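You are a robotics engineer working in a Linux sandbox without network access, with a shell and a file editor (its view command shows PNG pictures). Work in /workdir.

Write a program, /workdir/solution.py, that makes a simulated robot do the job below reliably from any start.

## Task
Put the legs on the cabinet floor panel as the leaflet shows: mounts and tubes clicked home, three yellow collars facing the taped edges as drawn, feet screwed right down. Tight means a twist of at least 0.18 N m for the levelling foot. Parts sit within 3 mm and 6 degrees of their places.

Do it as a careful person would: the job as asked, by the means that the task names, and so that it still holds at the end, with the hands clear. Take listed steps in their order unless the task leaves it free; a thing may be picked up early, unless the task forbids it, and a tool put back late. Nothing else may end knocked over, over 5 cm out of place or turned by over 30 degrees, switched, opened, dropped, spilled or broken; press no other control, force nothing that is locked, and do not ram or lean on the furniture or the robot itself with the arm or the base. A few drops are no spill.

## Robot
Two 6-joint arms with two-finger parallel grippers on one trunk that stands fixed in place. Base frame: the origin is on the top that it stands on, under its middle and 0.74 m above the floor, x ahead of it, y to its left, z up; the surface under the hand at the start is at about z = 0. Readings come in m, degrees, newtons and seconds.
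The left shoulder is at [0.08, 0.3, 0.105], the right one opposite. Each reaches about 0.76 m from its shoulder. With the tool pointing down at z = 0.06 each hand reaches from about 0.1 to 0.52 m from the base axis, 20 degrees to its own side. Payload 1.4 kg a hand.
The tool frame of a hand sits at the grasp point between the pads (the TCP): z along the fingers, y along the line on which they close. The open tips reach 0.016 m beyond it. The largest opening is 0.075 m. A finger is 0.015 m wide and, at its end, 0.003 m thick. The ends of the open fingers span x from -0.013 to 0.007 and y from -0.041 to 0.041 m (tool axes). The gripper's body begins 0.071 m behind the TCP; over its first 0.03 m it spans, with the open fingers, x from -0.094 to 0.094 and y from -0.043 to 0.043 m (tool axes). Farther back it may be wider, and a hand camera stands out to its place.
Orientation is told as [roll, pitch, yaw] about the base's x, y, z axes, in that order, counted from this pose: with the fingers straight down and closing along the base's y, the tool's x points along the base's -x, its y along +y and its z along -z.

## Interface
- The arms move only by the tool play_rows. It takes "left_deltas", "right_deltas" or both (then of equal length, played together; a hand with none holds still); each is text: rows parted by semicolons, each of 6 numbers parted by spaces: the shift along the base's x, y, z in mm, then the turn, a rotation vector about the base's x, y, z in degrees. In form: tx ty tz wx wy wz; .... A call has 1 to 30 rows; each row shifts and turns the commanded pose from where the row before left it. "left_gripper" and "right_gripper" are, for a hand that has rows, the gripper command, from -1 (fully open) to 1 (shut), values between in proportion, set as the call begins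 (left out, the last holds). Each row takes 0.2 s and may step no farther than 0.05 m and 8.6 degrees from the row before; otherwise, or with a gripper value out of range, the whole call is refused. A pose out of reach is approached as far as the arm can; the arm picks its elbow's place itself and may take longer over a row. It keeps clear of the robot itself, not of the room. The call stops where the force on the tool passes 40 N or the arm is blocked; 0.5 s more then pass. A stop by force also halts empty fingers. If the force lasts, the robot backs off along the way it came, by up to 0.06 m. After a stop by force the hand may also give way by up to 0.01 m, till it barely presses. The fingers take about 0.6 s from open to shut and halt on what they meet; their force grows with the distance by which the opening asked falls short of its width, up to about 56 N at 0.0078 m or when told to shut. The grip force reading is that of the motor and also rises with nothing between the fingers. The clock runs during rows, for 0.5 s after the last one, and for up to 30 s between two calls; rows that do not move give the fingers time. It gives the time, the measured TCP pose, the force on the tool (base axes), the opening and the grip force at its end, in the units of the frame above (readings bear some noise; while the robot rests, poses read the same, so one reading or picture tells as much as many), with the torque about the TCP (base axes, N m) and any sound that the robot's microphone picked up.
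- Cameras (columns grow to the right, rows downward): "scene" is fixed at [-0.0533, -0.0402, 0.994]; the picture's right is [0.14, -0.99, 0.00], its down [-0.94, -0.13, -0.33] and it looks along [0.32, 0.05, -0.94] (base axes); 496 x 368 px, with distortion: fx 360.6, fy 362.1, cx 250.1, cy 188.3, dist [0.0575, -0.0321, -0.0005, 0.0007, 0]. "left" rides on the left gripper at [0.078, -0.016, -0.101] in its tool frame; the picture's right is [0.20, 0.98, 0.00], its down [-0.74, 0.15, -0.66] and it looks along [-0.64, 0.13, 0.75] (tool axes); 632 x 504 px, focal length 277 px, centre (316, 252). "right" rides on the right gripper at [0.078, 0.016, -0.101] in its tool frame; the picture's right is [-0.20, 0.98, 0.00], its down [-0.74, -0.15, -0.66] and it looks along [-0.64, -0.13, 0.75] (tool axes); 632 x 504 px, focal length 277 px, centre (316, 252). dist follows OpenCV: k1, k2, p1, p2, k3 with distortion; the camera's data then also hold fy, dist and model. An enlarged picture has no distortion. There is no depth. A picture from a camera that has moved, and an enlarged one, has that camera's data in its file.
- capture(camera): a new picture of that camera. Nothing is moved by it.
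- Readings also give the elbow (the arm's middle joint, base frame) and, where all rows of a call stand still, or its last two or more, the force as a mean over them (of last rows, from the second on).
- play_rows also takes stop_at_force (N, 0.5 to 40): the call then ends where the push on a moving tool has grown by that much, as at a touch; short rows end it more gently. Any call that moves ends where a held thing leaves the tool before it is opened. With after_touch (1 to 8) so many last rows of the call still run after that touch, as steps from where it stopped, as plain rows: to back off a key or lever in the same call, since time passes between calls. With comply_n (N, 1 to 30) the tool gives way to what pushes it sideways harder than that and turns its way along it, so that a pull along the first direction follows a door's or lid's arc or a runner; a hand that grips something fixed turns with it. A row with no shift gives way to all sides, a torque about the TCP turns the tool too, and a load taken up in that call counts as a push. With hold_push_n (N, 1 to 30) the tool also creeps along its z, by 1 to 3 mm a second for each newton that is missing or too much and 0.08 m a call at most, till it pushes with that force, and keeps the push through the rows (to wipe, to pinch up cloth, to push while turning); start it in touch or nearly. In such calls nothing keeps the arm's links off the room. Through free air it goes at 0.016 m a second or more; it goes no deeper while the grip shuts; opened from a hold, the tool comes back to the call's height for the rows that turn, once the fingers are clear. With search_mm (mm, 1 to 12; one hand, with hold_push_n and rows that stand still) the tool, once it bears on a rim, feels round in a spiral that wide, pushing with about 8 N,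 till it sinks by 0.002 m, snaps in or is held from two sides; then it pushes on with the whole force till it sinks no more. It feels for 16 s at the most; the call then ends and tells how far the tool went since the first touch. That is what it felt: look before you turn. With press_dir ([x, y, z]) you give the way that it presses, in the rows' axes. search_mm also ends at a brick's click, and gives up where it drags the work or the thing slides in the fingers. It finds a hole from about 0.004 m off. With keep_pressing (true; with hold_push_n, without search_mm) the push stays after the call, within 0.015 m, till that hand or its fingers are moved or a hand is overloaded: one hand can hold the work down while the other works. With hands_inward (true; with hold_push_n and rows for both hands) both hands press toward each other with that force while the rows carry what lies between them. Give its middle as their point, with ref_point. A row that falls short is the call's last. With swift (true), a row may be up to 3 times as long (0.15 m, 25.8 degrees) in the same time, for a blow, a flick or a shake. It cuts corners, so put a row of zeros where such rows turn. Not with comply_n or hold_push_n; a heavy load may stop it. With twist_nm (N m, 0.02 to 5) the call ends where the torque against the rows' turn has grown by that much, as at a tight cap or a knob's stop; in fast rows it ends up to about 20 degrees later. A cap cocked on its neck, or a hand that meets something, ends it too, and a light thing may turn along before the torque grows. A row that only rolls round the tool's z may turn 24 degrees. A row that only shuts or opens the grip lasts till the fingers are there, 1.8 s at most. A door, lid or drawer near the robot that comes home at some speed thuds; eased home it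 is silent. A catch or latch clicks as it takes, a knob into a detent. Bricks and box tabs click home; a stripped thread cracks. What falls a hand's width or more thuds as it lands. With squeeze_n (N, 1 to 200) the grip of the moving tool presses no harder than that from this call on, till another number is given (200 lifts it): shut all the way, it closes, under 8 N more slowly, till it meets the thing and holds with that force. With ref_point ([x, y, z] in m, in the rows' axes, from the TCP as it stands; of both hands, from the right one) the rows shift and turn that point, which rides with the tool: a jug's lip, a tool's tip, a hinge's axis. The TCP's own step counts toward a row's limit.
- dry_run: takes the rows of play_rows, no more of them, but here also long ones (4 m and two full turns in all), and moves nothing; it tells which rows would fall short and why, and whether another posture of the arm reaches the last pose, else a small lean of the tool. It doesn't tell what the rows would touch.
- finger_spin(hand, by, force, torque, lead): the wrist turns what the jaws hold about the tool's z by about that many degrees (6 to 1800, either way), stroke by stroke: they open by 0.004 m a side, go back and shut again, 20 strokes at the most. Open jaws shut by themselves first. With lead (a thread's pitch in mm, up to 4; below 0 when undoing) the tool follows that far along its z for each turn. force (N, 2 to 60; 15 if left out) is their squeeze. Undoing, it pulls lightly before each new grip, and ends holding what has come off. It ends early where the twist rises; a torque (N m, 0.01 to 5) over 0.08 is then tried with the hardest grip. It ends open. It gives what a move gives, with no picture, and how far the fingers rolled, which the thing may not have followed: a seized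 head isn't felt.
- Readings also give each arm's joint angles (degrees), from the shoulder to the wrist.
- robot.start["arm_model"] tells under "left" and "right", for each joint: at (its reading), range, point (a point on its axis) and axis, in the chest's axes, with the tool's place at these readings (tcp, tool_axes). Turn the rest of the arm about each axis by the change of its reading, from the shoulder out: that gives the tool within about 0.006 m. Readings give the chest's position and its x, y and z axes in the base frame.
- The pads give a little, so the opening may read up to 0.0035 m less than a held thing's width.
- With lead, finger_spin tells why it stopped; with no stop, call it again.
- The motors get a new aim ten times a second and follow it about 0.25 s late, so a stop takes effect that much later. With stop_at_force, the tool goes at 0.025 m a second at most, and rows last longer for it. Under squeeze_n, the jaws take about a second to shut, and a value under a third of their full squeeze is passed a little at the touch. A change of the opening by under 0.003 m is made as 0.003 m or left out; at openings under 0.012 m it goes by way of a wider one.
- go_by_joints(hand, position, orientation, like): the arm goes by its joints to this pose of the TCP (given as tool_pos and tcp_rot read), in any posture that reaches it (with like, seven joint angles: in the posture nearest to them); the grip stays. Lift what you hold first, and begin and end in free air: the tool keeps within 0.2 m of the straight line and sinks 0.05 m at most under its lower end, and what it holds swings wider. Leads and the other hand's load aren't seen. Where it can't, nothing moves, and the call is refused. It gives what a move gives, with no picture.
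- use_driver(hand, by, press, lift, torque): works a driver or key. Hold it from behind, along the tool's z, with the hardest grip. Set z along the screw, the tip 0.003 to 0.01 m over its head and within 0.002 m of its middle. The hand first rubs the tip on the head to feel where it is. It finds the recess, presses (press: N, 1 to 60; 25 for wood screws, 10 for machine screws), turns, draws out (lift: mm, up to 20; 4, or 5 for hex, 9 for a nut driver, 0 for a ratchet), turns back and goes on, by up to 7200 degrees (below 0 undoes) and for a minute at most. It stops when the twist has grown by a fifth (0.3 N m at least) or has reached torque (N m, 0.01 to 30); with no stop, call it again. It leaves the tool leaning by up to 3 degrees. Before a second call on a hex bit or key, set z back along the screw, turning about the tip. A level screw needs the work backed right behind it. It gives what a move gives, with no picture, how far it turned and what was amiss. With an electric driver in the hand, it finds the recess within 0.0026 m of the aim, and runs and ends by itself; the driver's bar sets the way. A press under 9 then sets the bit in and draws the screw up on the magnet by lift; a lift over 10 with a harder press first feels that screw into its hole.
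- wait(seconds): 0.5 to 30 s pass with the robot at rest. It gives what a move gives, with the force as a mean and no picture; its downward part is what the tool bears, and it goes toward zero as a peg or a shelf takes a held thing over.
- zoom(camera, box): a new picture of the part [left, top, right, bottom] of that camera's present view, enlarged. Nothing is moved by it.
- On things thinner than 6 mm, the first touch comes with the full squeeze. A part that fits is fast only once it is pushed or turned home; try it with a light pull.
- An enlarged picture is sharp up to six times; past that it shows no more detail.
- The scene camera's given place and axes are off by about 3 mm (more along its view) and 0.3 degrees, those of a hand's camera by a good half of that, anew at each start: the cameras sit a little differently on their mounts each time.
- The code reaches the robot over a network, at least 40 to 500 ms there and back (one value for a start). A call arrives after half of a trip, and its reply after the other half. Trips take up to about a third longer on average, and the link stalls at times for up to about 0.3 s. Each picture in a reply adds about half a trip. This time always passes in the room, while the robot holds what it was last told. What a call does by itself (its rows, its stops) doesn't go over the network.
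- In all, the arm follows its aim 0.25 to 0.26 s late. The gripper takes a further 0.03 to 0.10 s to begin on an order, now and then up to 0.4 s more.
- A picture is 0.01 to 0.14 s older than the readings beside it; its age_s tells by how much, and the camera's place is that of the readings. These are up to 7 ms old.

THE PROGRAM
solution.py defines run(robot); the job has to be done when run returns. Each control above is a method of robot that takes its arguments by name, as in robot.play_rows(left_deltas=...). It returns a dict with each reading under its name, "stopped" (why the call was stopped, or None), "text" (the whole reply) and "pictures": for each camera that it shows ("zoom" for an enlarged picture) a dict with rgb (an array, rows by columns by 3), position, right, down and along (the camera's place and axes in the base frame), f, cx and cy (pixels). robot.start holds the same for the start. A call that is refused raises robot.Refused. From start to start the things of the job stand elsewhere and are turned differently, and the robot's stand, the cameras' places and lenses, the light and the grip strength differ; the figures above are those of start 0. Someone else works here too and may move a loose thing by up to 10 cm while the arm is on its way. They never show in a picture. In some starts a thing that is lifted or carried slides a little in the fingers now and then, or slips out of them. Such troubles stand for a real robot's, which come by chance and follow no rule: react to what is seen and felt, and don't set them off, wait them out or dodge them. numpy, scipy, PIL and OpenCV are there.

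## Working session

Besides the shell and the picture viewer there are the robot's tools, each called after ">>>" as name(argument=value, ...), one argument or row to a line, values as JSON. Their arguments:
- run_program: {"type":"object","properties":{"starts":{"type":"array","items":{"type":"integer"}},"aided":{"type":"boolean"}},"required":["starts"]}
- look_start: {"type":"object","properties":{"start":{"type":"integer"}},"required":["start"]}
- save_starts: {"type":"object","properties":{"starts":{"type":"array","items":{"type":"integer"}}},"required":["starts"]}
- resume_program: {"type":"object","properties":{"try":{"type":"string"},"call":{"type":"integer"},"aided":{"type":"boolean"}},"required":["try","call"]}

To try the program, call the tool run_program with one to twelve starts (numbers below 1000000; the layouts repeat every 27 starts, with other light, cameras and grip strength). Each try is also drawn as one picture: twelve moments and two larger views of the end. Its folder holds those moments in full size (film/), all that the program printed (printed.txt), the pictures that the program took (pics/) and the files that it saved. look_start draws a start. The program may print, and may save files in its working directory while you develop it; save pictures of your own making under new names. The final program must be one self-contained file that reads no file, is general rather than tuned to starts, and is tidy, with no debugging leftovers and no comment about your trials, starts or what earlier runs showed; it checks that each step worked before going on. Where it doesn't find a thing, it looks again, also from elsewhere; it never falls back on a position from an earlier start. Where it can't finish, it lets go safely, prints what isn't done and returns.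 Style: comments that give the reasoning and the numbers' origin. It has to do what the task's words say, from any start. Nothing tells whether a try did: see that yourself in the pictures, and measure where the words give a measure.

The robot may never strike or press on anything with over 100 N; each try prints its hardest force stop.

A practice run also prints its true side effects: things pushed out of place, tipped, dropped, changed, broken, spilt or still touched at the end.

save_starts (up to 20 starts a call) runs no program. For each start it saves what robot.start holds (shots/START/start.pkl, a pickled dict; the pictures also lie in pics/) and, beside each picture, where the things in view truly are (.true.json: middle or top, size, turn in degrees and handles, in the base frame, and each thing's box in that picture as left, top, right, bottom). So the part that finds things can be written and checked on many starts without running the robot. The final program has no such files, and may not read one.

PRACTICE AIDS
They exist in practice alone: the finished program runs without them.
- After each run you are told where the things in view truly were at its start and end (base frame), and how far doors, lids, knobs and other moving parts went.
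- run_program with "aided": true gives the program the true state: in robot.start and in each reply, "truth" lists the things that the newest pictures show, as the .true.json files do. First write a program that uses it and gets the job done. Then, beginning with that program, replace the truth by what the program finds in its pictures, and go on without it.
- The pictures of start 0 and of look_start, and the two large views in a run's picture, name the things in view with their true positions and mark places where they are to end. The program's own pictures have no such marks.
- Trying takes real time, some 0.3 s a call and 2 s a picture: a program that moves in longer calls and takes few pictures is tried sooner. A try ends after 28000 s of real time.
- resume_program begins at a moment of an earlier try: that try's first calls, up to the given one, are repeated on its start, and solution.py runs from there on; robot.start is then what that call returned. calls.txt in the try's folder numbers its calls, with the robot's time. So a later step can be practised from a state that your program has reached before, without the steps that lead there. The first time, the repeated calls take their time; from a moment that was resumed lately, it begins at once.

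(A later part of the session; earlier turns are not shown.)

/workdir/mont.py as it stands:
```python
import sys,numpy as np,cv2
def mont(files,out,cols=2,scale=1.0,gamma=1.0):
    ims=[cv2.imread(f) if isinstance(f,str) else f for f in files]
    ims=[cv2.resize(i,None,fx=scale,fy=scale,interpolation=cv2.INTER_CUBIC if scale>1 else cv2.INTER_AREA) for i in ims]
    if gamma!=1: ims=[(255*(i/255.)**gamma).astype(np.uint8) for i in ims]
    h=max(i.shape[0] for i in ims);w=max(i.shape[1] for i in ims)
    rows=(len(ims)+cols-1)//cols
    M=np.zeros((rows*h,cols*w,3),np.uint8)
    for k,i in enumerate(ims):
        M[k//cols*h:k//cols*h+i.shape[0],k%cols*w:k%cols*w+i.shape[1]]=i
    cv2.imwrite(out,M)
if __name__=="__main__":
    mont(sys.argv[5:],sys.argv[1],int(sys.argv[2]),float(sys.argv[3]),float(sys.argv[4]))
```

View /workdir/v/a.png

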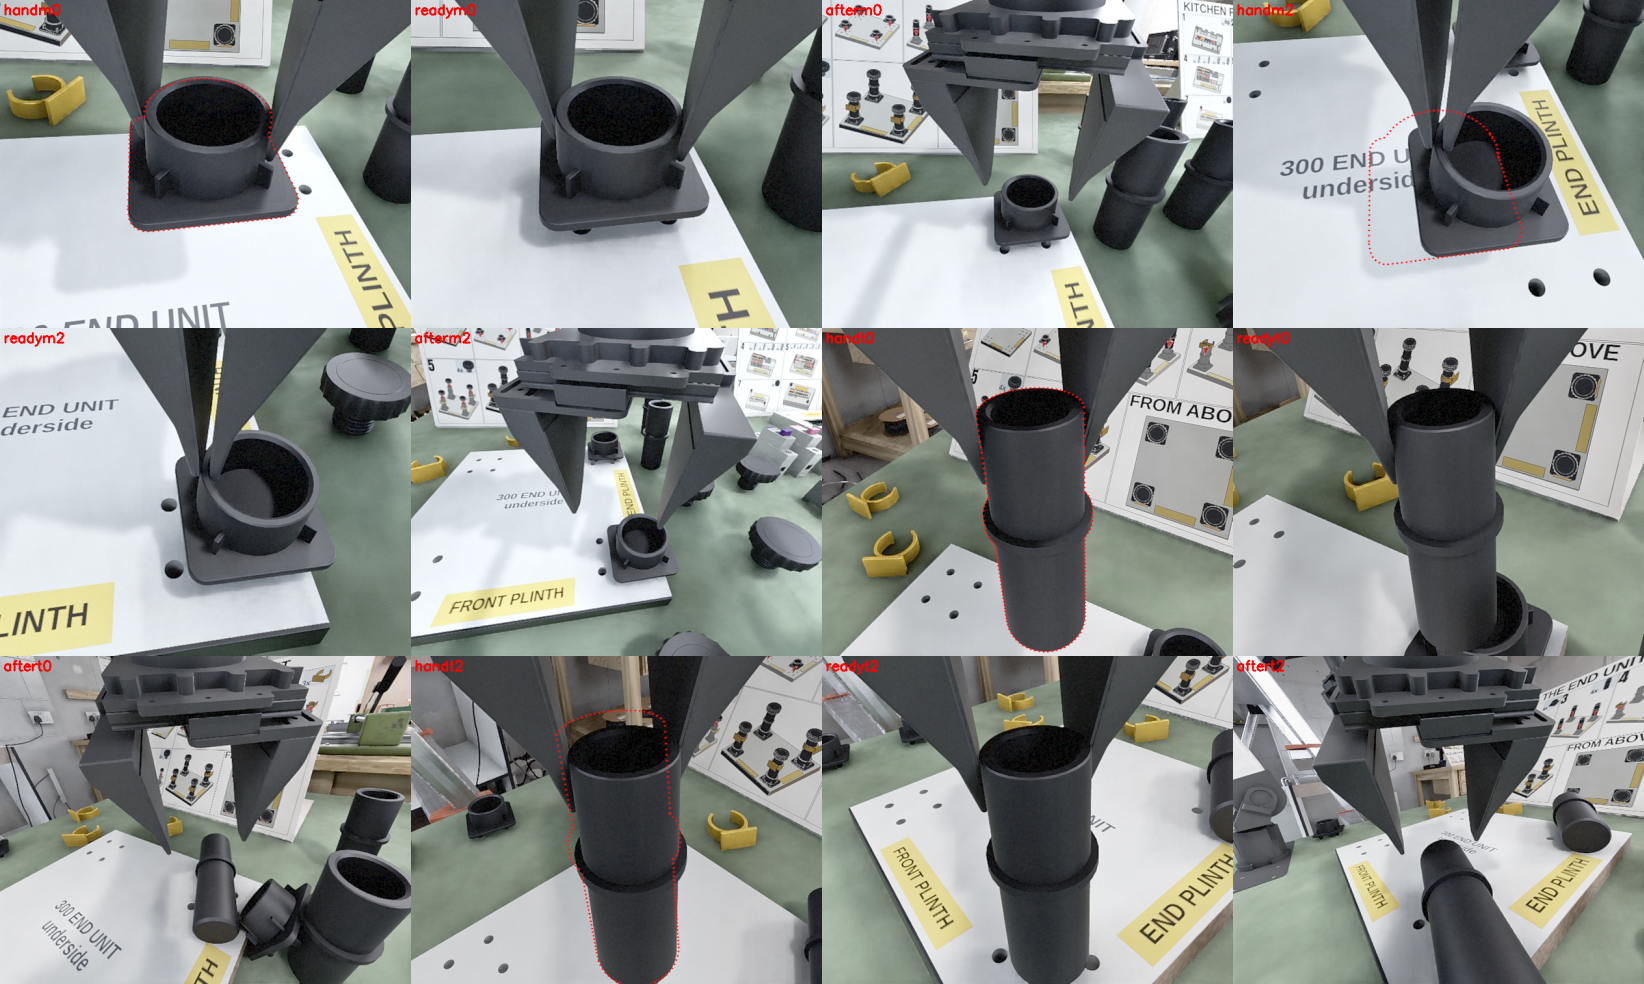

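```bash
cd /workdir && ls -la . dev runs && cat bx.sh && cat dev/a_geom.py dev/b_kin.py
```

```text
.:
total 120
drwxr-xr-x  8 agent agent  4096 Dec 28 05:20 .
drwxr-xr-x 22 root  root   4096 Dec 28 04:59 ..
-rw-r--r--  1 agent agent   106 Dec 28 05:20 bx.sh
drwxr-xr-x  2 agent agent  4096 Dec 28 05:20 dev
-rw-r--r--  1 agent agent  1139 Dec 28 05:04 kin0.py
-rw-r--r--  1 agent agent   936 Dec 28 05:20 lv.py
-rw-r--r--  1 agent agent   722 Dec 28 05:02 mont.py
drwxr-xr-x  2 agent agent  4096 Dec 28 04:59 pics
-rw-r--r--  1 agent agent   718 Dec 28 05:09 plot.py
drwxr-xr-x 10 agent agent  4096 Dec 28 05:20 runs
drwxr-xr-x 22 agent agent  4096 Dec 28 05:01 shots
-rw-r--r--  1 agent agent 32717 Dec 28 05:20 solution.py
drwxr-xr-x  3 agent agent  4096 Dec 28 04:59 start0
-rw-r--r--  1 agent agent   908 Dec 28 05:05 t1.py
-rw-r--r--  1 agent agent  2778 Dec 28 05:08 t2.py
-rw-r--r--  1 agent agent  1985 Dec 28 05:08 t3.py
-rw-r--r--  1 agent agent   703 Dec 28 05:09 t4.py
-rw-r--r--  1 agent agent  2706 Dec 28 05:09 t5.py
-rw-r--r--  1 agent agent  1243 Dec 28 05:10 t6.py
-rw-r--r--  1 agent agent   907 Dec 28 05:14 t7.py
-rw-r--r--  1 agent agent  3627 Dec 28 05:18 t8.py
-rw-r--r--  1 agent agent   577 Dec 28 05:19 t9.py
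drwxr-xr-x  2 agent agent  4096 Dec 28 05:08 v

dev:
total 68
drwxr-xr-x 2 agent agent 4096 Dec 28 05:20 .
drwxr-xr-x 8 agent agent 4096 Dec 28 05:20 ..
-rw-r--r-- 1 agent agent 3585 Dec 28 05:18 a_geom.py
-rw-r--r-- 1 agent agent 5571 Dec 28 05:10 b_kin.py
-rw-r--r-- 1 agent agent 3399 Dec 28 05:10 c_holes.py
-rw-r--r-- 1 agent agent 1389 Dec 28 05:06 cal.py
-rw-r--r-- 1 agent agent 3193 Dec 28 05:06 core0.py
-rw-r--r-- 1 agent agent 8572 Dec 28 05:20 d_fit.py
-rw-r--r-- 1 agent agent 1065 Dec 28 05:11 e1.py
-rw-r--r-- 1 agent agent 1253 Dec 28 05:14 e2.py
-rw-r--r-- 1 agent agent 2356 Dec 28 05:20 e3.py
-rw-r--r-- 1 agent agent 1905 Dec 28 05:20 e_parts.py
-rw-r--r-- 1 agent agent 7329 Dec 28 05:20 x_arm.py

runs:
total 40
drwxr-xr-x 10 agent agent 4096 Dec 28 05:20 .
drwxr-xr-x  8 agent agent 4096 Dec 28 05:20 ..
drwxr-xr-x  4 agent agent 4096 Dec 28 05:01 002_start0
drwxr-xr-x  4 agent agent 4096 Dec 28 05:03 003_start0
drwxr-xr-x  4 agent agent 4096 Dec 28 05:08 004_start0
drwxr-xr-x  4 agent agent 4096 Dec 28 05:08 004_start3
drwxr-xr-x  4 agent agent 4096 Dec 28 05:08 004_start6
drwxr-xr-x  4 agent agent 4096 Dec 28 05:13 005_start0
drwxr-xr-x  4 agent agent 4096 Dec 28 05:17 006_start0
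drwxr-xr-x  4 agent agent 4096 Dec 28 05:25 007_start0
cat dev/a_geom.py dev/b_kin.py dev/c_holes.py dev/d_fit.py dev/e_parts.py dev/x_arm.py "$@" > solution.py
import itertools

import cv2
import numpy as np
from scipy.optimize import least_squares
from scipy.spatial.transform import Rotation

UP = np.array([0.0, 0.0, 1.0])
TOOL_DOWN = np.diag([-1.0, 1.0, -1.0])    # tool axes at roll = pitch = yaw = 0


def rot(vector):
    """Rotation matrix of a rotation vector (radians)."""
    return cv2.Rodrigues(np.asarray(vector, float))[0]


def rotvec(matrix):
    return Rotation.from_matrix(matrix).as_rotvec()


def about_z(degrees):
    return rot([0.0, 0.0, np.radians(degrees)])


def wrap(degrees, period=360.0):
    return (degrees + period / 2) % period - period / 2


def heading(vector):
    return np.degrees(np.arctan2(vector[1], vector[0]))


def norm(vector):
    return float(np.linalg.norm(vector))


class Pose:
    """A rigid frame: origin p and axes R (as columns)."""

    def __init__(self, p=(0, 0, 0), R=None):
        self.p = np.array(p, float)
        self.R = np.eye(3) if R is None else np.array(R, float)

    def __mul__(self, other):
        return Pose(self.p + self.R @ other.p, self.R @ other.R)

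    def __call__(self, points):
        return np.asarray(points, float) @ self.R.T + self.p

    def inv(self):
        return Pose(-self.R.T @ self.p, self.R.T)

    def shifted(self, shift):
        return Pose(self.p + shift, self.R)

    def raised(self, height):
        return Pose(self.p + height * UP, self.R)

    def nudged(self, twist):
        """Shifted by twist[:3] and turned about its own origin by twist[3:], both in base axes."""
        return Pose(self.p + twist[:3], rot(twist[3:]) @ self.R)

    def twist_to(self, other):
        return np.r_[other.p - self.p, rotvec(other.R @ self.R.T)]

    def turned_about(self, point, turn):
        return Pose(point + turn @ (self.p - point), turn @ self.R)

    @property
    def yaw(self):
        return heading(self.R[:, 0])

    @property
    def tilt(self):
        return np.degrees(np.arccos(np.clip(self.R[2, 2], -1, 1)))


def flat_pose(x, y, z, yaw=0.0):
    return Pose((x, y, z), about_z(yaw))


def tool_pose(point, azimuth, lean):
    """Fingers leaning from straight down toward the azimuth; the pads stay upright."""
    return Pose(point, about_z(azimuth) @ rot([0.0, -np.radians(lean), 0.0]) @ TOOL_DOWN)


class View:
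    """A picture without distortion, with the camera's corrected pose (right, down, along)."""

    def __init__(self, picture, correct=lambda pose: pose):
        self.rgb = np.ascontiguousarray(picture["rgb"])
        self.f = float(picture["f"])
        self.centre = np.array([picture["cx"], picture["cy"]], float)
        axes = np.array([picture["right"], picture["down"], picture["along"]], float).T
        self.given = Pose(picture["position"], Rotation.from_matrix(axes).as_matrix())
        self.pose = correct(self.given)
        self.size = np.array(self.rgb.shape[1::-1])
        self.shades = {}

    def project(self, points, pose=None):
        pose = pose or self.pose
        local = (np.asarray(points, float) - pose.p) @ pose.R
        return local[..., :2] / np.maximum(local[..., 2:], 1e-3) * self.f + self.centre

    def rays(self, pixels):
        flat = (np.asarray(pixels, float) - self.centre) / self.f
        return np.concatenate([flat, np.ones(flat.shape[:-1] + (1,))], -1) @ self.pose.R.T

    def on_plane(self, pixels, z):
        rays = self.rays(pixels)
        return self.pose.p + rays * (z - self.pose.p[2]) / np.minimum(rays[..., 2:], -1e-3)

    def inside(self, pixels, border=2):
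        return np.all((pixels > border) & (pixels < self.size - 1 - border), axis=-1)


JOINTS = [0, 1, 3, 4, 5, 6]    # the third of the seven readings is a joint that this arm lacks


class Kinematics:
    """The nominal arm of robot.start["arm_model"] and its errors, learnt from pictures."""

    # Errors: 6 joint offsets, 4 sags (rad per N m, joints 2 to 5), 6 backlashes, the arm's
    # stand (shift, tilt) and the camera's seat (shift, turn). Means and spreads are those of
    # hand-camera measurements of this arm; the seat's are the ones that the manual gives.
    ERROR_MEAN = np.r_[np.zeros(6), np.radians([0.04, 0.08, 0.24, 0.28]),
                       np.radians([-0.13, -0.01, -0.01, 0, -0.06, -0.04]),
                       0, 0, 0, 0, np.radians(-0.9), 0, np.zeros(6)]
    ERROR_SPREAD = np.r_[np.radians([1.0, 0.7, 0.7, 2.0, 2.0, 3.0]), np.radians([0.03, 0.06, 0.08, 0.2]),
                         np.radians([0.03] * 6), 0.01, 0.01, 0.004, np.radians([0.4, 0.4, 0.6]),
                         [0.0017] * 3, np.radians([0.17] * 3)]

    def __init__(self, model, chest):
        self.q0 = np.radians(model["at"])[JOINTS]
        self.limits = np.radians(model["range"])[JOINTS]
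        self.points = np.array(model["point"])[JOINTS] + chest
        self.axes = np.array(model["axis"])[JOINTS]
        self.axes /= np.linalg.norm(self.axes, axis=1)[:, None]
        axes = Rotation.from_matrix(np.array(model["tool_axes"]).T).as_matrix()
        self.home = Pose(np.array(model["tcp"]) + chest, axes)
        self.base = self.points[0]
        self.errors = self.ERROR_MEAN.copy()

    def forward(self, q):
        """The tool's pose, and each joint's axis and a point on it."""
        R, t = np.eye(3), np.zeros(3)
        axes, points = np.empty((6, 3)), np.empty((6, 3))
        for i in range(6):
            axes[i], points[i] = R @ self.axes[i], R @ self.points[i] + t
            R = R @ rot(self.axes[i] * (q[i] - self.q0[i]))
            t = points[i] - R @ self.points[i]
        return Pose(R @ self.home.p + t, R @ self.home.R), axes, points

    def inverse(self, pose, q=None):
        """Joint angles for a pose as the motors read it (damped Newton steps), or None."""
        if q is None:
            q = self.q0.copy()
            q[0] = np.radians(heading(pose.p - self.base)) * self.axes[0, 2]
        q = q.copy()
        weight = np.array([1, 1, 1, 0.25, 0.25, 0.25])    # a radian counts as the wrist's length
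        for _ in range(25):
            now, axes, points = self.forward(q)
            miss = now.twist_to(pose) * weight
            if np.abs(miss).max() < 2e-5:
                return q
            jacobian = np.vstack([np.cross(axes, now.p - points).T, axes.T]) * weight[:, None]
            step = np.linalg.solve(jacobian.T @ jacobian + 1e-5 * np.eye(6), jacobian.T @ miss)
            q += step * min(1.0, 0.6 / np.abs(step).max())
        return None

    def margin(self, q):
        """Degrees to the nearest joint limit."""
        if q is None:
            return -np.inf
        return np.degrees(min((q - self.limits[:, 0]).min(), (self.limits[:, 1] - q).min()))

    def gravity_torques(self, q):
        """From rough link masses (kg); only the shape matters, the sag factors are fitted."""
        tool, axes, at = self.forward(q)
        centres = np.array([(at[1] + at[2]) / 2, (at[2] + at[3]) / 2, (at[3] + at[4]) / 2, at[5],
                            tool.p - 0.11 * tool.R[:, 2]])
        weights = 9.81 * np.array([1.4, 1.0, 0.45, 0.4, 0.6])
        torques = np.zeros(6)
        for i in range(1, 6):
            moment = weights[i - 1:] @ (centres[i - 1:] - at[i])
            torques[i] = axes[i, 1] * moment[0] - axes[i, 0] * moment[1]
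        return torques

    def correction(self, q, direction, errors=None, torques=None):
        """The motion that takes the tool from where it is read to where it is."""
        e = self.errors if errors is None else errors
        torques = self.gravity_torques(q) if torques is None else torques
        bend = e[:6] + e[10:16] * direction
        bend[1:5] += e[6:10] * torques[1:5]
        stand = Pose().turned_about(self.base, rot(e[19:22])).shifted(e[16:19])
        return stand * self.forward(q + bend)[0] * self.forward(q)[0].inv()

    def camera_seat(self, errors=None):
        e = self.errors if errors is None else errors
        return Pose(e[22:25], rot(e[25:28]))

    def solve(self, pose, q=None):
        """Joint readings at which the tool truly has this pose, or None."""
        q = self.inverse(pose, q)
        for _ in range(2):
            if q is not None:
                q = self.inverse(self.correction(q, 0.0).inv() * pose, q)
        return q

    def true_pose(self, q):
        return self.correction(q, 0.0) * self.forward(q)[0]

    def calibrate(self, shots):
        """Fit the errors to shots: (q, direction, given camera pose, seen pose, its weights)."""
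        torques = [self.gravity_torques(shot[0]) for shot in shots]

        def misfit(x):
            e = self.ERROR_MEAN + x * self.ERROR_SPREAD
            seat = self.camera_seat(e)
            rows = [weights @ seen.twist_to(self.correction(q, direction, e, torque) * given * seat)
                    for (q, direction, given, seen, weights), torque in zip(shots, torques)]
            return np.concatenate(rows + [x])

        start = (self.errors - self.ERROR_MEAN) / self.ERROR_SPREAD
        fit = least_squares(misfit, start, loss="soft_l1", f_scale=2.0, max_nfev=6)
        self.errors = self.ERROR_MEAN + fit.x * self.ERROR_SPREAD
        return np.sqrt((fit.fun[:6 * len(shots)].reshape(-1, 6) ** 2).mean(axis=1))
```

```bash
cd /workdir && cat dev/c_holes.py dev/d_fit.py dev/e_parts.py
```

```text
# The panel's frame lies in the middle of its top face; -x points to the FRONT tape and -y to
# the END tape. Sizes are measured in hand-camera pictures.
PANEL_TOP = 0.018
LEG_PLACES = np.array([[0.088, -0.092, 0], [0.088, 0.092, 0], [-0.088, -0.092, 0], [-0.088, 0.092, 0]])
PEG_PLACES = 0.016 * np.array([[1, 1, 0], [-1, 1, 0], [-1, -1, 0], [1, -1, 0]])
HOLES = (LEG_PLACES[:, None] + PEG_PLACES).reshape(-1, 3)
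HOLE_RADIUS = 0.004


def dark_spots(view):
    """Middles (pixels) of the dark spots that have a hole's size if they lie on the panel."""
    grey = cv2.cvtColor(view.rgb, cv2.COLOR_RGB2GRAY).astype(np.float32)
    widest = int(2.6 * HOLE_RADIUS * view.f / (view.pose.p[2] - PANEL_TOP)) + 5
    paper = cv2.morphologyEx(cv2.GaussianBlur(grey, (0, 0), 1.0), cv2.MORPH_CLOSE, np.ones((widest | 1,) * 2))
    dark = (grey < 0.72 * paper) & (paper > 60)
    _, _, stats, middles = cv2.connectedComponentsWithStats(dark.astype(np.uint8))
    stats, middles = stats[1:], middles[1:]
    rays = view.rays(middles)
    depth = (view.pose.p[2] - PANEL_TOP) / np.maximum(-rays[:, 2], 1e-3)
    area = np.pi * (HOLE_RADIUS * view.f / depth) ** 2 * np.maximum(-rays[:, 2], 1e-3)
    good = (stats[:, 4] > 0.5 * area) & (stats[:, 4] < 1.7 * area + 8) & (stats[:, 4] > 6)
    good &= (stats[:, 4] > 0.5 * stats[:, 2] * stats[:, 3]) & view.inside(middles, stats[:, 2:4].max(1)[:, None] / 2 + 1)
    return middles[good]


def match_holes(view, panel, reach):
    """The camera's pose from the panel's holes, which lie up to reach (m) from where expected.

    Returns the pose and the matrix that weighs a twist from it, or None."""
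    spots, holes = dark_spots(view), panel(HOLES)
    if len(spots) < 7:
        return None
    ground = view.on_plane(spots, PANEL_TOP)
    best = (0.0, None)
    # Each pairing of a spot with a hole proposes a shift; the right one suits many other pairs.
    for turn in (-4, -2, 0, 2, 4):
        moved = Pose().turned_about(panel.p, about_z(turn))
        shifts = (holes[:, None] - moved(ground)).reshape(-1, 3)
        shifts = shifts[np.linalg.norm(shifts, axis=1) < reach]
        if len(shifts):
            votes = np.exp(-((shifts[:, None] - shifts) ** 2).sum(2) / 0.008 ** 2).sum(1)
            if votes.max() > best[0]:
                best = (votes.max(), moved.shifted(shifts[votes.argmax()]) * view.pose)
    if best[1] is None:
        return None
    pose, loose = best[1], np.r_[[1 / 0.02] * 3, [1 / 0.06] * 3]
    for tolerance in (0.012, 0.008, 0.004, 0.002, 0.001):
        gaps = np.linalg.norm(view.project(holes, pose)[:, None] - spots, axis=2)
        hit = gaps.min(1) < tolerance * view.f / np.linalg.norm(holes - pose.p, axis=1)
        if hit.sum() < 7:
            return None
        targets, start = spots[gaps.argmin(1)[hit]], pose
        fit = least_squares(lambda x: np.r_[(view.project(holes[hit], start.nudged(x)) - targets).ravel(), 0.1 * loose * x],
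                            np.zeros(6), loss="soft_l1")
        pose = start.nudged(fit.x)
    if np.sqrt(np.mean(fit.fun[:-6] ** 2)) > 0.4 or hit.reshape(4, 4).any(1).sum() < 3:
        return None
    # Spots are found to 0.15 px; what the arm's model can't explain is 0.35 mm and 0.08 degrees.
    covariance = np.linalg.inv(fit.jac.T @ fit.jac) * 0.15 ** 2 + np.diag([0.00035] * 3 + [0.0014] * 3) ** 2
    return pose, np.linalg.cholesky(np.linalg.inv(covariance)).T


def prism(outline, z0, z1):
    """Corners (m) of an upright convex solid; the arguments are in mm."""
    outline = np.asarray(outline, float)
    return np.vstack([np.c_[outline, np.full(len(outline), z)] for z in (z0, z1)]) / 1000


def circle(radius, x=0.0, y=0.0, start=0.0, end=360.0, count=36):
    angles = np.radians(np.linspace(start, end, count, endpoint=end - start < 360))
    return np.c_[x + radius * np.cos(angles), y + radius * np.sin(angles)]


def rectangle(x0, x1, y0, y1):
    return np.array([[x0, y0], [x1, y0], [x1, y1], [x0, y1]], float)


def lathe(*profile, x=0.0, y=0.0):
    """A convex turned solid from (radius, z) pairs in mm."""
    return np.vstack([np.c_[circle(radius, x, y), np.full(36, z)] for radius, z in profile]) / 1000


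def hull_of(pixels):
    """Indices of a point set's outline, clockwise in the picture."""
    return cv2.convexHull(pixels.astype(np.float32), returnPoints=False)[:, 0]


def cover(view, solids, grow=0):
    """Mask of the pixels that convex solids (corners in the base frame) cover."""
    mask = np.zeros(view.rgb.shape[:2], np.uint8)
    for solid in solids:
        depth = (solid - view.pose.p) @ view.pose.R[:, 2]
        if depth.max() > 0.02:
            pixels = np.clip(view.project(solid[depth > 0.01]), -20000, 20000)
            cv2.fillConvexPoly(mask, np.round(pixels[hull_of(pixels)] * 8).astype(np.int32), 1, shift=3)
    return cv2.dilate(mask, np.ones((2 * grow + 1,) * 2)) if grow else mask


def outline(view, solids, pose, spacing=0.002):
    """Points (in the part's frame) along its silhouette, with their outward normals in the picture."""
    points, normals, hulls = [], [], []
    for solid in solids:
        pixels = view.project(pose(solid))
        order = hull_of(pixels)
        corners, pixels = solid[order], pixels[order]
        hulls.append(pixels)
        steps, sides = np.roll(corners, -1, 0) - corners, np.roll(pixels, -1, 0) - pixels
        run = np.r_[0, np.cumsum(np.linalg.norm(sides, axis=1))]
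        stride = spacing * view.f / max((pose.p - view.pose.p) @ view.pose.R[:, 2], 0.03)
        at = np.arange(stride / 2, run[-1], stride)
        k = np.searchsorted(run, at, side="right") - 1
        length = (run[k + 1] - run[k])[:, None]
        points.append(corners[k] + steps[k] * (at - run[k])[:, None] / length)
        normals.append(sides[k][:, ::-1] * [1, -1] / length)
    points, normals = np.vstack(points), np.vstack(normals)
    # A point is on the silhouette if the spot just outside it belongs to none of the solids.
    beyond, free = view.project(pose(points)) + 1.5 * normals, np.ones(len(points), bool)
    for pixels in hulls:
        outward = (np.roll(pixels, -1, 0) - pixels)[:, ::-1] * [1, -1]
        free &= (beyond @ outward.T > (pixels * outward).sum(1)).any(1)
    return points[free], normals[free]


def sample(image, pixels):
    grid = pixels.astype(np.float32).reshape(-1, pixels.shape[-2], 2)
    return cv2.remap(image, grid, None, cv2.INTER_LINEAR, borderMode=cv2.BORDER_REPLICATE).reshape(pixels.shape[:-1])


def shade(view, colour):
    """A picture in which a thing of this colour is higher than what surrounds it.

    Logarithms make the edges equally strong in light and in shadow."""
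    if colour not in view.shades:
        red, green, blue = np.log(cv2.GaussianBlur(view.rgb.astype(np.float32), (0, 0), 0.7) + 12).transpose(2, 0, 1)
        view.shades[colour] = {"black": -green, "white": (red + blue) / 2, "yellow": red - blue}[colour]
    return view.shades[colour]


def find_edges(view, colour, pixels, normals, reach):
    """Along each normal, the offset (pixels) of the best fall in shade, and the fall's height."""
    offsets = np.arange(-reach - 1.0, reach + 1.5, 0.5)
    line = sample(shade(view, colour), pixels[:, None] + offsets[:, None] * normals[:, None])
    # The place is taken from plain brightness: in logarithms it would lean to the dark side.
    fall = line[:, :-4] - line[:, 4:]
    k = (fall * np.exp(-(offsets[2:-2] / (1.5 * reach)) ** 2)).argmax(1)
    rows = np.arange(len(k))[:, None]
    near = np.clip(k[:, None] + np.arange(-2, 7), 0, len(offsets) - 1)
    plain = line[rows, near] if colour == "yellow" else np.exp(line[rows, near] * (-1 if colour == "black" else 1))
    slope = np.abs(np.diff(plain, axis=1)) ** 2 + 1e-9
    middles = (offsets[near[:, 1:]] + offsets[near[:, :-1]]) / 2
    return (slope * middles).sum(1) / slope.sum(1), fall[rows[:, 0], k]


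def edge_support(view, colour, pixels, normals, width):
    """0 to 1 at each pixel: how clearly the shade falls across it along the normal."""
    image = shade(view, colour)
    fall = sample(image, pixels - width * normals) - sample(image, pixels + width * normals)
    return np.clip(fall / 0.35, -0.3, 1.0)


def visible_outline(view, solids, pose, hidden):
    points, normals = outline(view, solids, pose)
    pixels = view.project(pose(points))
    good = view.inside(pixels, 4) & (sample(hidden, pixels[None])[0] == 0)
    return points[good], normals[good]


def fit_outline(views, solids, pose, colour, freedom, blockers, sweep=()):
    """Refine a thing's pose so that its silhouette lies on the pictures' edges.

    freedom: rows of twists (about the thing's origin), each one standard deviation long.
    blockers: for each view the solids that hide the thing or merge with it.
    sweep: rows of freedom to be searched first, over three deviations either way.
    Returns the pose and the share of the visible silhouette that lies on an edge."""
    start, x = pose, np.zeros(len(freedom))
    scales = [view.f / max(norm(pose.p - view.pose.p), 0.05) for view in views]    # pixels a metre
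    masks = [cover(view, solids_, int(0.001 * scale) + 1) for view, solids_, scale in zip(views, blockers, scales)]
    if sweep:
        outlines = [visible_outline(view, solids, pose, mask) for view, mask in zip(views, masks)]
        span, width = 3.0, 0.0025
        for _ in range(3):
            trials = np.tile(x, (9 ** len(sweep), 1))
            trials[:, list(sweep)] += list(itertools.product(np.linspace(-span, span, 9), repeat=len(sweep)))
            twists = trials @ freedom
            turns = Rotation.from_rotvec(twists[:, 3:]).as_matrix() @ start.R
            score = -0.1 * (trials ** 2).sum(1)
            for view, scale, (points, normals) in zip(views, scales, outlines):
                if len(points):
                    moved = points @ turns.transpose(0, 2, 1) + (start.p + twists[:, :3])[:, None]
                    score += edge_support(view, colour, view.project(moved), normals, max(1.2, width * scale)).sum(1)
            x, span, width = trials[score.argmax()], span / 3, width / 2
    share = 0.0
    for reach in (0.003, 0.0015, 0.001, 0.001):
        pose, rows, misses, strong = start.nudged(x @ freedom), [], [], []
        for view, scale, mask in zip(views, scales, masks):
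            points, normals = visible_outline(view, solids, pose, mask)
            if len(points):
                pixels = view.project(pose(points))
                offsets, heights = find_edges(view, colour, pixels, normals, max(2, round(reach * scale)))
                noise = 0.2 + 0.00012 * scale    # pixels: the picture's grain and the model's roughness
                moves = [view.project(pose.nudged(0.01 * twist)(points)) - pixels for twist in freedom]
                rows.append((np.array(moves) * normals).sum(2).T / 0.01 / noise)
                misses.append(offsets / noise)
                strong.append(np.clip(heights / 0.3, 0, 1) * (heights > 0.08))
        if not rows or sum(map(len, rows)) < 12:
            return start, 0.0
        rows, misses, strong = np.vstack(rows), np.concatenate(misses), np.concatenate(strong)
        step = np.zeros(len(x))
        for tolerance in (6.0, 4.0, 2.5, 2.0, 2.0):
            weights = 0.3 * strong / (1 + ((misses - rows @ step) / tolerance) ** 2) ** 2
            step = np.linalg.solve(rows.T * weights @ rows + np.eye(len(x)), rows.T * weights @ misses - x)
        x = x + step
        share = float(np.mean(strong * (np.abs(misses - rows @ step) < 2.5)))
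    return start.nudged(x @ freedom), share


def freedom_about(pose, frame, shifts, turns):
    """Twists of a thing that may shift (mm) along and turn (degrees) about a frame's axes."""
    rows = [np.r_[axis * size / 1000, 0, 0, 0] for axis, size in zip(frame.R.T, shifts)]
    for axis, size in zip(frame.R.T, turns):
        turn = axis * np.radians(size)
        rows.append(np.r_[np.cross(turn, pose.p - frame.p), turn])
    return np.array(rows)


# Each part's origin is on its axis, in the face that it stands on; sizes in mm, measured in
# close pictures. A collar's plate looks along its -x.
def rounded_square(half, radius):
    inner = half - radius
    return np.vstack([circle(radius, inner * np.sign(np.cos(np.radians(a + 45))),
                             inner * np.sign(np.sin(np.radians(a + 45))), a, a + 90, 6) for a in (0, 90, 180, 270)])


SHAPES = {
    "mount": [np.vstack([prism(rounded_square(29, 7), 9.4, 12.5), prism(rounded_square(28.5, 7), 9, 13)]),
              lathe((22.5, 13), (22.5, 34.4), (21.9, 35))]
    + [lathe((2.8, 0), (3.8, 1.5), (3.8, 9), x=1000 * x, y=1000 * y) for x, y, _ in PEG_PLACES],
    "tube": [lathe((17, 0), (18, 1), (18, 103.4), (17.4, 104)), lathe((20.5, 57), (21, 57.5), (21, 61.5), (20.5, 62))],
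    "collar": [prism(np.vstack([circle(22.3, 0, 0, a, a + 23.7, 4), circle(18.6, 0, 0, a, a + 23.7, 2)]), 0, 14.7)
               for a in 37.8 + 23.7 * np.arange(12)]
    + [prism(rectangle(-31.1, -27.5, -20, 20), 0, 24), prism(rectangle(-27.5, -21.3, -4, 4), 0, 14.7)],
    "foot": [lathe((25.7, 27), (26.7, 28), (26.7, 38.8), (25.7, 41)), lathe((11.3, 0), (13, 2), (13, 27))],
}
COLOURS = {"mount": "black", "tube": "black", "collar": "yellow", "foot": "black"}
PANEL_SHAPE = [prism(rectangle(-133, 133, -132, 132), -18, 0)]


def hand_solids(gap):
    """Fingers and body in the tool's frame, measured from the other hand's camera."""
    # Cuts through a finger at z: its span in x and its thickness (mm).
    cuts = [(16, -6, 6, 3), (-30, -42, 9, 12), (-56, -90, 10, 30), (-72, -90, 10, 30)]
    solids = [prism(rectangle(-92, 10, -43, 43), -101, -71)]
    for side in (1, -1):
        rings = [prism(rectangle(x0, x1, side * 500 * gap, side * (500 * gap + thick)), z, z)[:4] for z, x0, x1, thick in cuts]
        solids += [np.vstack(pair) for pair in zip(rings, rings[1:])]
    return solids
```

```bash
cd /workdir && cat dev/x_arm.py dev/e3.py lv.py
```

```text
import pickle
LOG=open('log.txt','w')
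np.set_printoptions(precision=2,suppress=True,linewidth=170)
def log(*a): print(*a,file=LOG,flush=True)
SAVED=[]
def save(name,view,**k):
    SAVED.append(dict(name=name,rgb=view.rgb,f=view.f,cx=view.centre[0],cy=view.centre[1],p=view.pose.p,R=view.pose.R,**k))
def dump(): pickle.dump(SAVED,open('views.pkl','wb'))
class Arm:
    def __init__(self,robot,side,model=None):
        self.robot,self.side=robot,side
        self.kin=Kinematics(model or robot.start['arm_model'][side],np.array(robot.start['chest position']))
        self.direction=np.zeros(6); self.q=None; self.note(robot.start); self.shots=[]
    def note(self,r):
        self.r=r
        q=np.radians(r[self.side+'_joint angles'])[JOINTS]
        if self.q is not None: self.direction=np.clip(self.direction+(q-self.q)/np.radians(0.15),-1,1)
        self.q=q
        self.read=Pose(r[self.side+'_tool_pos'],Rotation.from_euler('xyz',r[self.side+'_tcp_rot'],degrees=True).as_matrix()@TOOL_DOWN)
        self.fix=self.kin.correction(q,self.direction); self.pose=self.fix*self.read
        self.force=np.array(r[self.side+'_contact_force']); self.torque=np.array(r[self.side+'_ft_torque']); self.gap=r[self.side+'_finger_gap']
        for k in r:
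            if k=='stopped' and r[k] or not(k.startswith(('left_','right_','chest')) or k in('stopped','text','time','pictures','truth','arm_model') or 'joints allow' in k): log('   !',k,':',r[k])
        return r
    def play(self,rows,grip=None,**k):
        for i in range(0,len(rows),30):
            a={self.side+'_deltas':';'.join(' '.join('%.3f'%v for v in r) for r in rows[i:i+30])}
            if grip is not None: a[self.side+'_gripper']=grip
            self.note(self.robot.play_rows(**a,**k))
            if self.r['stopped']: break
        return self.r
    def rows(self,reads):
        out=[];a=self.read
        for b in reads:
            t=a.twist_to(b); n=int(max(np.ceil(norm(t[:3])/.045),np.ceil(norm(t[3:])/.14),1)); out+=[np.r_[1000*t[:3],np.degrees(t[3:])]/n]*n; a=b
        return out
    def goj(self,pose,**k):
        q1=self.kin.solve(pose); assert self.kin.margin(q1)>0,(pose.p,np.degrees(q1))
        q0=self.kin.inverse(self.read,self.q); t=self.pose.twist_to(pose)
        n=int(np.ceil(max(norm(t[:3])/.025,np.degrees(np.abs(q1-q0)).max()/5,np.degrees(norm(t[3:]))/6,1)))
        return self.play(self.rows([self.kin.forward(q0+(q1-q0)*i/n)[0] for i in range(1,n+1)])+[np.zeros(6)],**k)
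    def go(self,pose,step=0.015,**k):
        t=self.pose.twist_to(pose); n=int(np.ceil(max(norm(t[:3])/step,np.degrees(norm(t[3:]))/6,1)))
        reads=[];q=self.q
        for i in range(1,n+1):
            P=self.pose.nudged(t*i/n); q=self.kin.solve(P,q); reads.append(self.kin.correction(q,self.direction).inv()*P)
        return self.play(self.rows(reads)+[np.zeros(6)],**k)
    def settle(self,pose,tol=0.0008,n=5):
        for i in range(n):
            t=self.pose.twist_to(pose)
            if norm(t[:3])<tol and norm(t[3:])<0.008: break
            self.go(pose)
        t=self.pose.twist_to(pose); log('   settle',i,t*([1000]*3+[57]*3))
    def look(self,box=None):
        p=self.robot.capture(camera=self.side)['pictures'][self.side] if box is None else self.robot.zoom(camera=self.side,box=[int(b) for b in box])['pictures']['zoom']
        return View(p,lambda g:self.fix*g*self.kin.camera_seat())
    def state(self,tag=''):
        R=self.pose.R
        log(tag,'t',self.r['time'],'p',self.pose.p*1000,'az/lean/roll',np.array([heading(R[:,1])-90,np.degrees(np.arcsin(-R[2,0]))*-1,np.degrees(np.arcsin(R[2,1]))]),'F',self.force,'T',self.torque,'gap',self.gap,self.r[self.side+'_gripper_force'])
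    def azimuth(self,p): return heading(np.asarray(p)-self.kin.base)
    def calibrate(self,panel):
        b=self.kin.base; az0=self.azimuth(panel.p); u=about_z(az0)[:,0]; w=about_z(az0)[:,1]
        for back,side,z,daz,lean in [(.06,0,.2,0,16),(.08,.06,.17,-35,10),(.02,.09,.19,-55,25),(.0,0,.22,0,25),(.03,-.09,.19,55,25),(.08,-.06,.17,35,10),(.1,0,.15,0,5),(.05,0,.15,0,30)]:
            p=panel.p-u*back+w*side; p[2]=z
            for extra in range(0,40,3):
                P=tool_pose(p,az0+daz,lean+extra)
                if self.kin.margin(self.kin.solve(P))>4: break
            self.goj(P); v=self.look(); m=match_holes(v,panel,0.05)
            if m: self.shots.append((self.q,self.direction,v.given,*m))
            if len(self.shots) in(1,) and m: self.kin.calibrate(self.shots); self.note(self.r)
        log('cal',self.side,self.kin.calibrate(self.shots),self.kin.errors[22:25]*1000); self.note(self.r)
    def park(self):
        s=1 if self.side=='left' else -1
        self.goj(tool_pose((.27,s*.36,.24),s*15,20))
def truth(robot,name): return [t for t in robot.start['truth'] if name in t['name']]
def true_panel(robot):
    T=truth(robot,'panel')[0]; return flat_pose(*T['centre'][:2],.018,T['yaw']+90)
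def setup(robot):
    panel=true_panel(robot); L,R=Arm(robot,'left'),Arm(robot,'right')
    for a in (L,R):
        a.go(tool_pose(a.pose.p+[-.03,0,.06],0,15)); a.park()
    for a in (L,R):
        a.calibrate(panel); a.park()
    return panel,L,R
def zoom_at(a,point,size):
    v=a.look(); u=v.project(point); d=(np.array(point)-v.pose.p)@v.pose.R[:,2]; hw=size/2*v.f/d
    b=np.r_[u-[hw*1.254,hw],u+[hw*1.254,hw]]; b=np.clip(b,0,[632,504,632,504])
    return v,a.look(b)
def G(gap): return 1-gap/0.0375
def reachable(a,p,az,lean,m=3):
    for e in range(0,60,2):
        P=tool_pose(p,az,lean+e)
        if a.kin.margin(a.kin.solve(P))>m: return P
def over(a,P,az,lean,z=.17):
    a.goj(reachable(a,(P.p[0],P.p[1],z),az,lean))
def pick(a,p,az,lean,gap,up=.05,z=.17,squeeze=200):
    P=tool_pose(p,az,lean); over(a,P,az,lean,z); a.goj(P.raised(up),grip=G(gap)); a.settle(P.raised(.02),.0015); a.go(P,step=.008); a.settle(P,.001)
    a.state('at'); a.play([np.zeros(6)],grip=1,squeeze_n=squeeze); a.state('shut'); held=a.pose
    a.go(P.raised(up)); a.state('up'); return held
def scene_zoom(robot,point,size):
    s=robot.start['pictures']['scene']; v=View(s); u=v.project(point); hw=size/2*v.f/((np.array(point)-v.pose.p)@v.pose.R[:,2]); hw=max(hw,31)
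    b=np.clip(np.r_[u-[hw*1.35,hw],u+[hw*1.35,hw]],0,[496,368,496,368])
    return View(robot.zoom(camera='scene',box=[int(x) for x in b])['pictures']['zoom'])
def tr(a,name):
    for t in a.r.get('truth',[]):
        if name in t['name']: log('      ',t['name'],t['centre'],t['yaw'],t['tilt'])
def draw(view,solids,P,col=(255,0,0)):
    pts,n=outline(view,solids,P,.002)
    for u in view.project(P(pts)): cv2.circle(view.rgb,(int(u[0]*8),int(u[1]*8)),8,col,-1,cv2.LINE_AA,3)
def in_hand(a,kind,rel,name):
    v=a.look([160,70,475,322]); P0=a.pose*rel
    fr=freedom_about(P0,a.pose,(2,.8,2),(.7,3,.1)); fr[5]=np.r_[0,0,0,P0.R[:,2]*np.radians(3)]
    P,sh=fit_outline([v],SHAPES[kind],P0,COLOURS[kind],fr,[[a.pose(s) for s in hand_solids(a.gap+.001)]],sweep=(0,2,4))
    t=P0.twist_to(P); log('   in hand',kind,round(sh,2),t[:3]@a.pose.R*1000,np.degrees(t[3:]@a.pose.R))
    v.rgb=v.rgb.copy(); draw(v,SHAPES[kind],P); save(name,v,tool=(a.pose.p,a.pose.R),part=(P.p,P.R),gap=a.gap)
    return a.pose.inv()*P
def unload(a):
    for i in range(12):
        f=a.force[2]
        if f<3: break
        a.play([[0,0,min(20,max(2,f*.7)),0,0,0]])
    a.state('unloaded')
Z=np.zeros(6)
def put(a,kind,T,az,lean,gz,gap,target,az2,above,travel,tag,panel,off=(0,0,0),yaw0=0,fwd=0):
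    c=np.array(T['centre']); part=flat_pose(c[0],c[1],0,yaw0)*Pose((fwd,0,0))
    held=pick(a,part.p+[0,0,gz],az,lean,gap,up=.13 if kind=='tube' else .05,z=.19 if kind!='mount' else .15); rel=held.inv()*part
    goal=flat_pose(*target,yaw0+az2-az)
    mid=flat_pose(*(panel.p*.6+.4*goal.p)[:2],max(goal.p[2]+above+.025,.13 if kind=='tube' else 0),goal.yaw); P=mid*rel.inv()
    a.goj(reachable(a,a.pose.p*[1,1,0]+[0,0,max(P.p[2],.19 if kind!='mount' else .1)],az,lean)); a.goj(reachable(a,P.p*[1,1,0]+[0,0,max(P.p[2],.19 if kind!='mount' else .1)],az2,lean))
    rel=in_hand(a,kind,rel,'hand'+tag)
    P=goal.shifted(off)*rel.inv()
    a.goj(reachable(a,P.raised(above+.02).p,az2,lean)); a.settle(P.raised(above+.002),.0006); a.state('ready'); save('ready'+tag,a.look([160,70,475,322]))
    z=lambda:round(1000*((a.pose*rel).p[2]-goal.p[2]),1)
    n=int(travel/3)
    a.play([[0,0,-3,0,0,0]]*n+[Z]); a.state(f'down {z()}')
    return rel,z
def finish(a,gap,z,tag,push=30):
    for f in range(15,push+1,5):
        a.play([Z]*10,hold_push_n=f,press_dir=[0,0,-1]); a.state(f'push{f} {z()}')
        if 'heard' in a.r: break
    unload(a); log('z',z()); a.play([Z],grip=G(gap)); a.play([[0,0,10,0,0,0]]*4); save('after'+tag,a.look())
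def run(robot):
  try:
    panel,L,R=setup(robot)
    for k,leg,lean,off in ((2,0,16,(.002,.001,0)),(0,2,4,(0,0,0))):
        T=truth(robot,'mount')[k]; az=wrap(T['yaw'],90)
        rel,z=put(L,'mount',T,az-20,lean,.035,.062,panel(LEG_PLACES[leg])-[0,0,.009],panel.yaw-20,.009,15,f'm{leg}',panel,off,az)
        if z()>4:
            L.play([Z]*3,hold_push_n=10,press_dir=[0,0,-1],search_mm=4); L.state(f'search {z()}')
        finish(L,.062,z,f'm{leg}')
    L.park()
    for k,leg,lean in ((1,0,24),(0,2,24)):
        T=truth(robot,'tube')[k]; t=panel(LEG_PLACES[leg])+[0,0,.004]
        rel,z=put(R,'tube',T,R.azimuth(T['centre']),lean,.092,.054,t,R.azimuth(t),.022,30,f't{leg}',panel)
        if z()>12:
            R.play([Z]*3,hold_push_n=10,press_dir=[0,0,-1],search_mm=4); R.state(f'search {z()}')
        finish(R,.054,z,f't{leg}')
    R.park(); log('MARK')
    pickle.dump(dict(model=robot.start['arm_model'],L=L.kin.errors,R=R.kin.errors,truth=robot.start['truth']),open('state.pkl','wb'))
  finally: dump()
import pickle,glob,sys
for f in ('a_geom','b_kin','c_holes','d_fit','e_parts'): exec(open(f'/workdir/dev/{f}.py').read())
from mont import mont
np.set_printoptions(precision=2,suppress=True,linewidth=170)
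def load(d=None):
    d=d or sorted(glob.glob('/workdir/runs/*'))[-1]
    out={}
    for s in pickle.load(open(d+'/views.pkl','rb')):
        v=View(dict(rgb=s['rgb'],f=s['f'],cx=s['cx'],cy=s['cy'],position=s['p'],right=s['R'][:,0],down=s['R'][:,1],along=s['R'][:,2])); v.meta=s; out[s['name']]=v
    return out
def bgr(v,gamma=0.55,flip=False,name=True):
    im=(255*(v.rgb[:,:,::-1]/255.)**gamma).astype(np.uint8).copy()
    if flip: im=im[::-1,::-1].copy()
    if name: cv2.putText(im,v.meta['name'],(5,22),0,.7,(0,0,255),2)
    return im
if __name__=="__main__":
    V=load(); pre=tuple(sys.argv[3:]) or ('',)
    mont([bgr(v,flip=True) for n,v in V.items() if n.startswith(pre)],'v/a.png',int(sys.argv[1]),float(sys.argv[2]))
```

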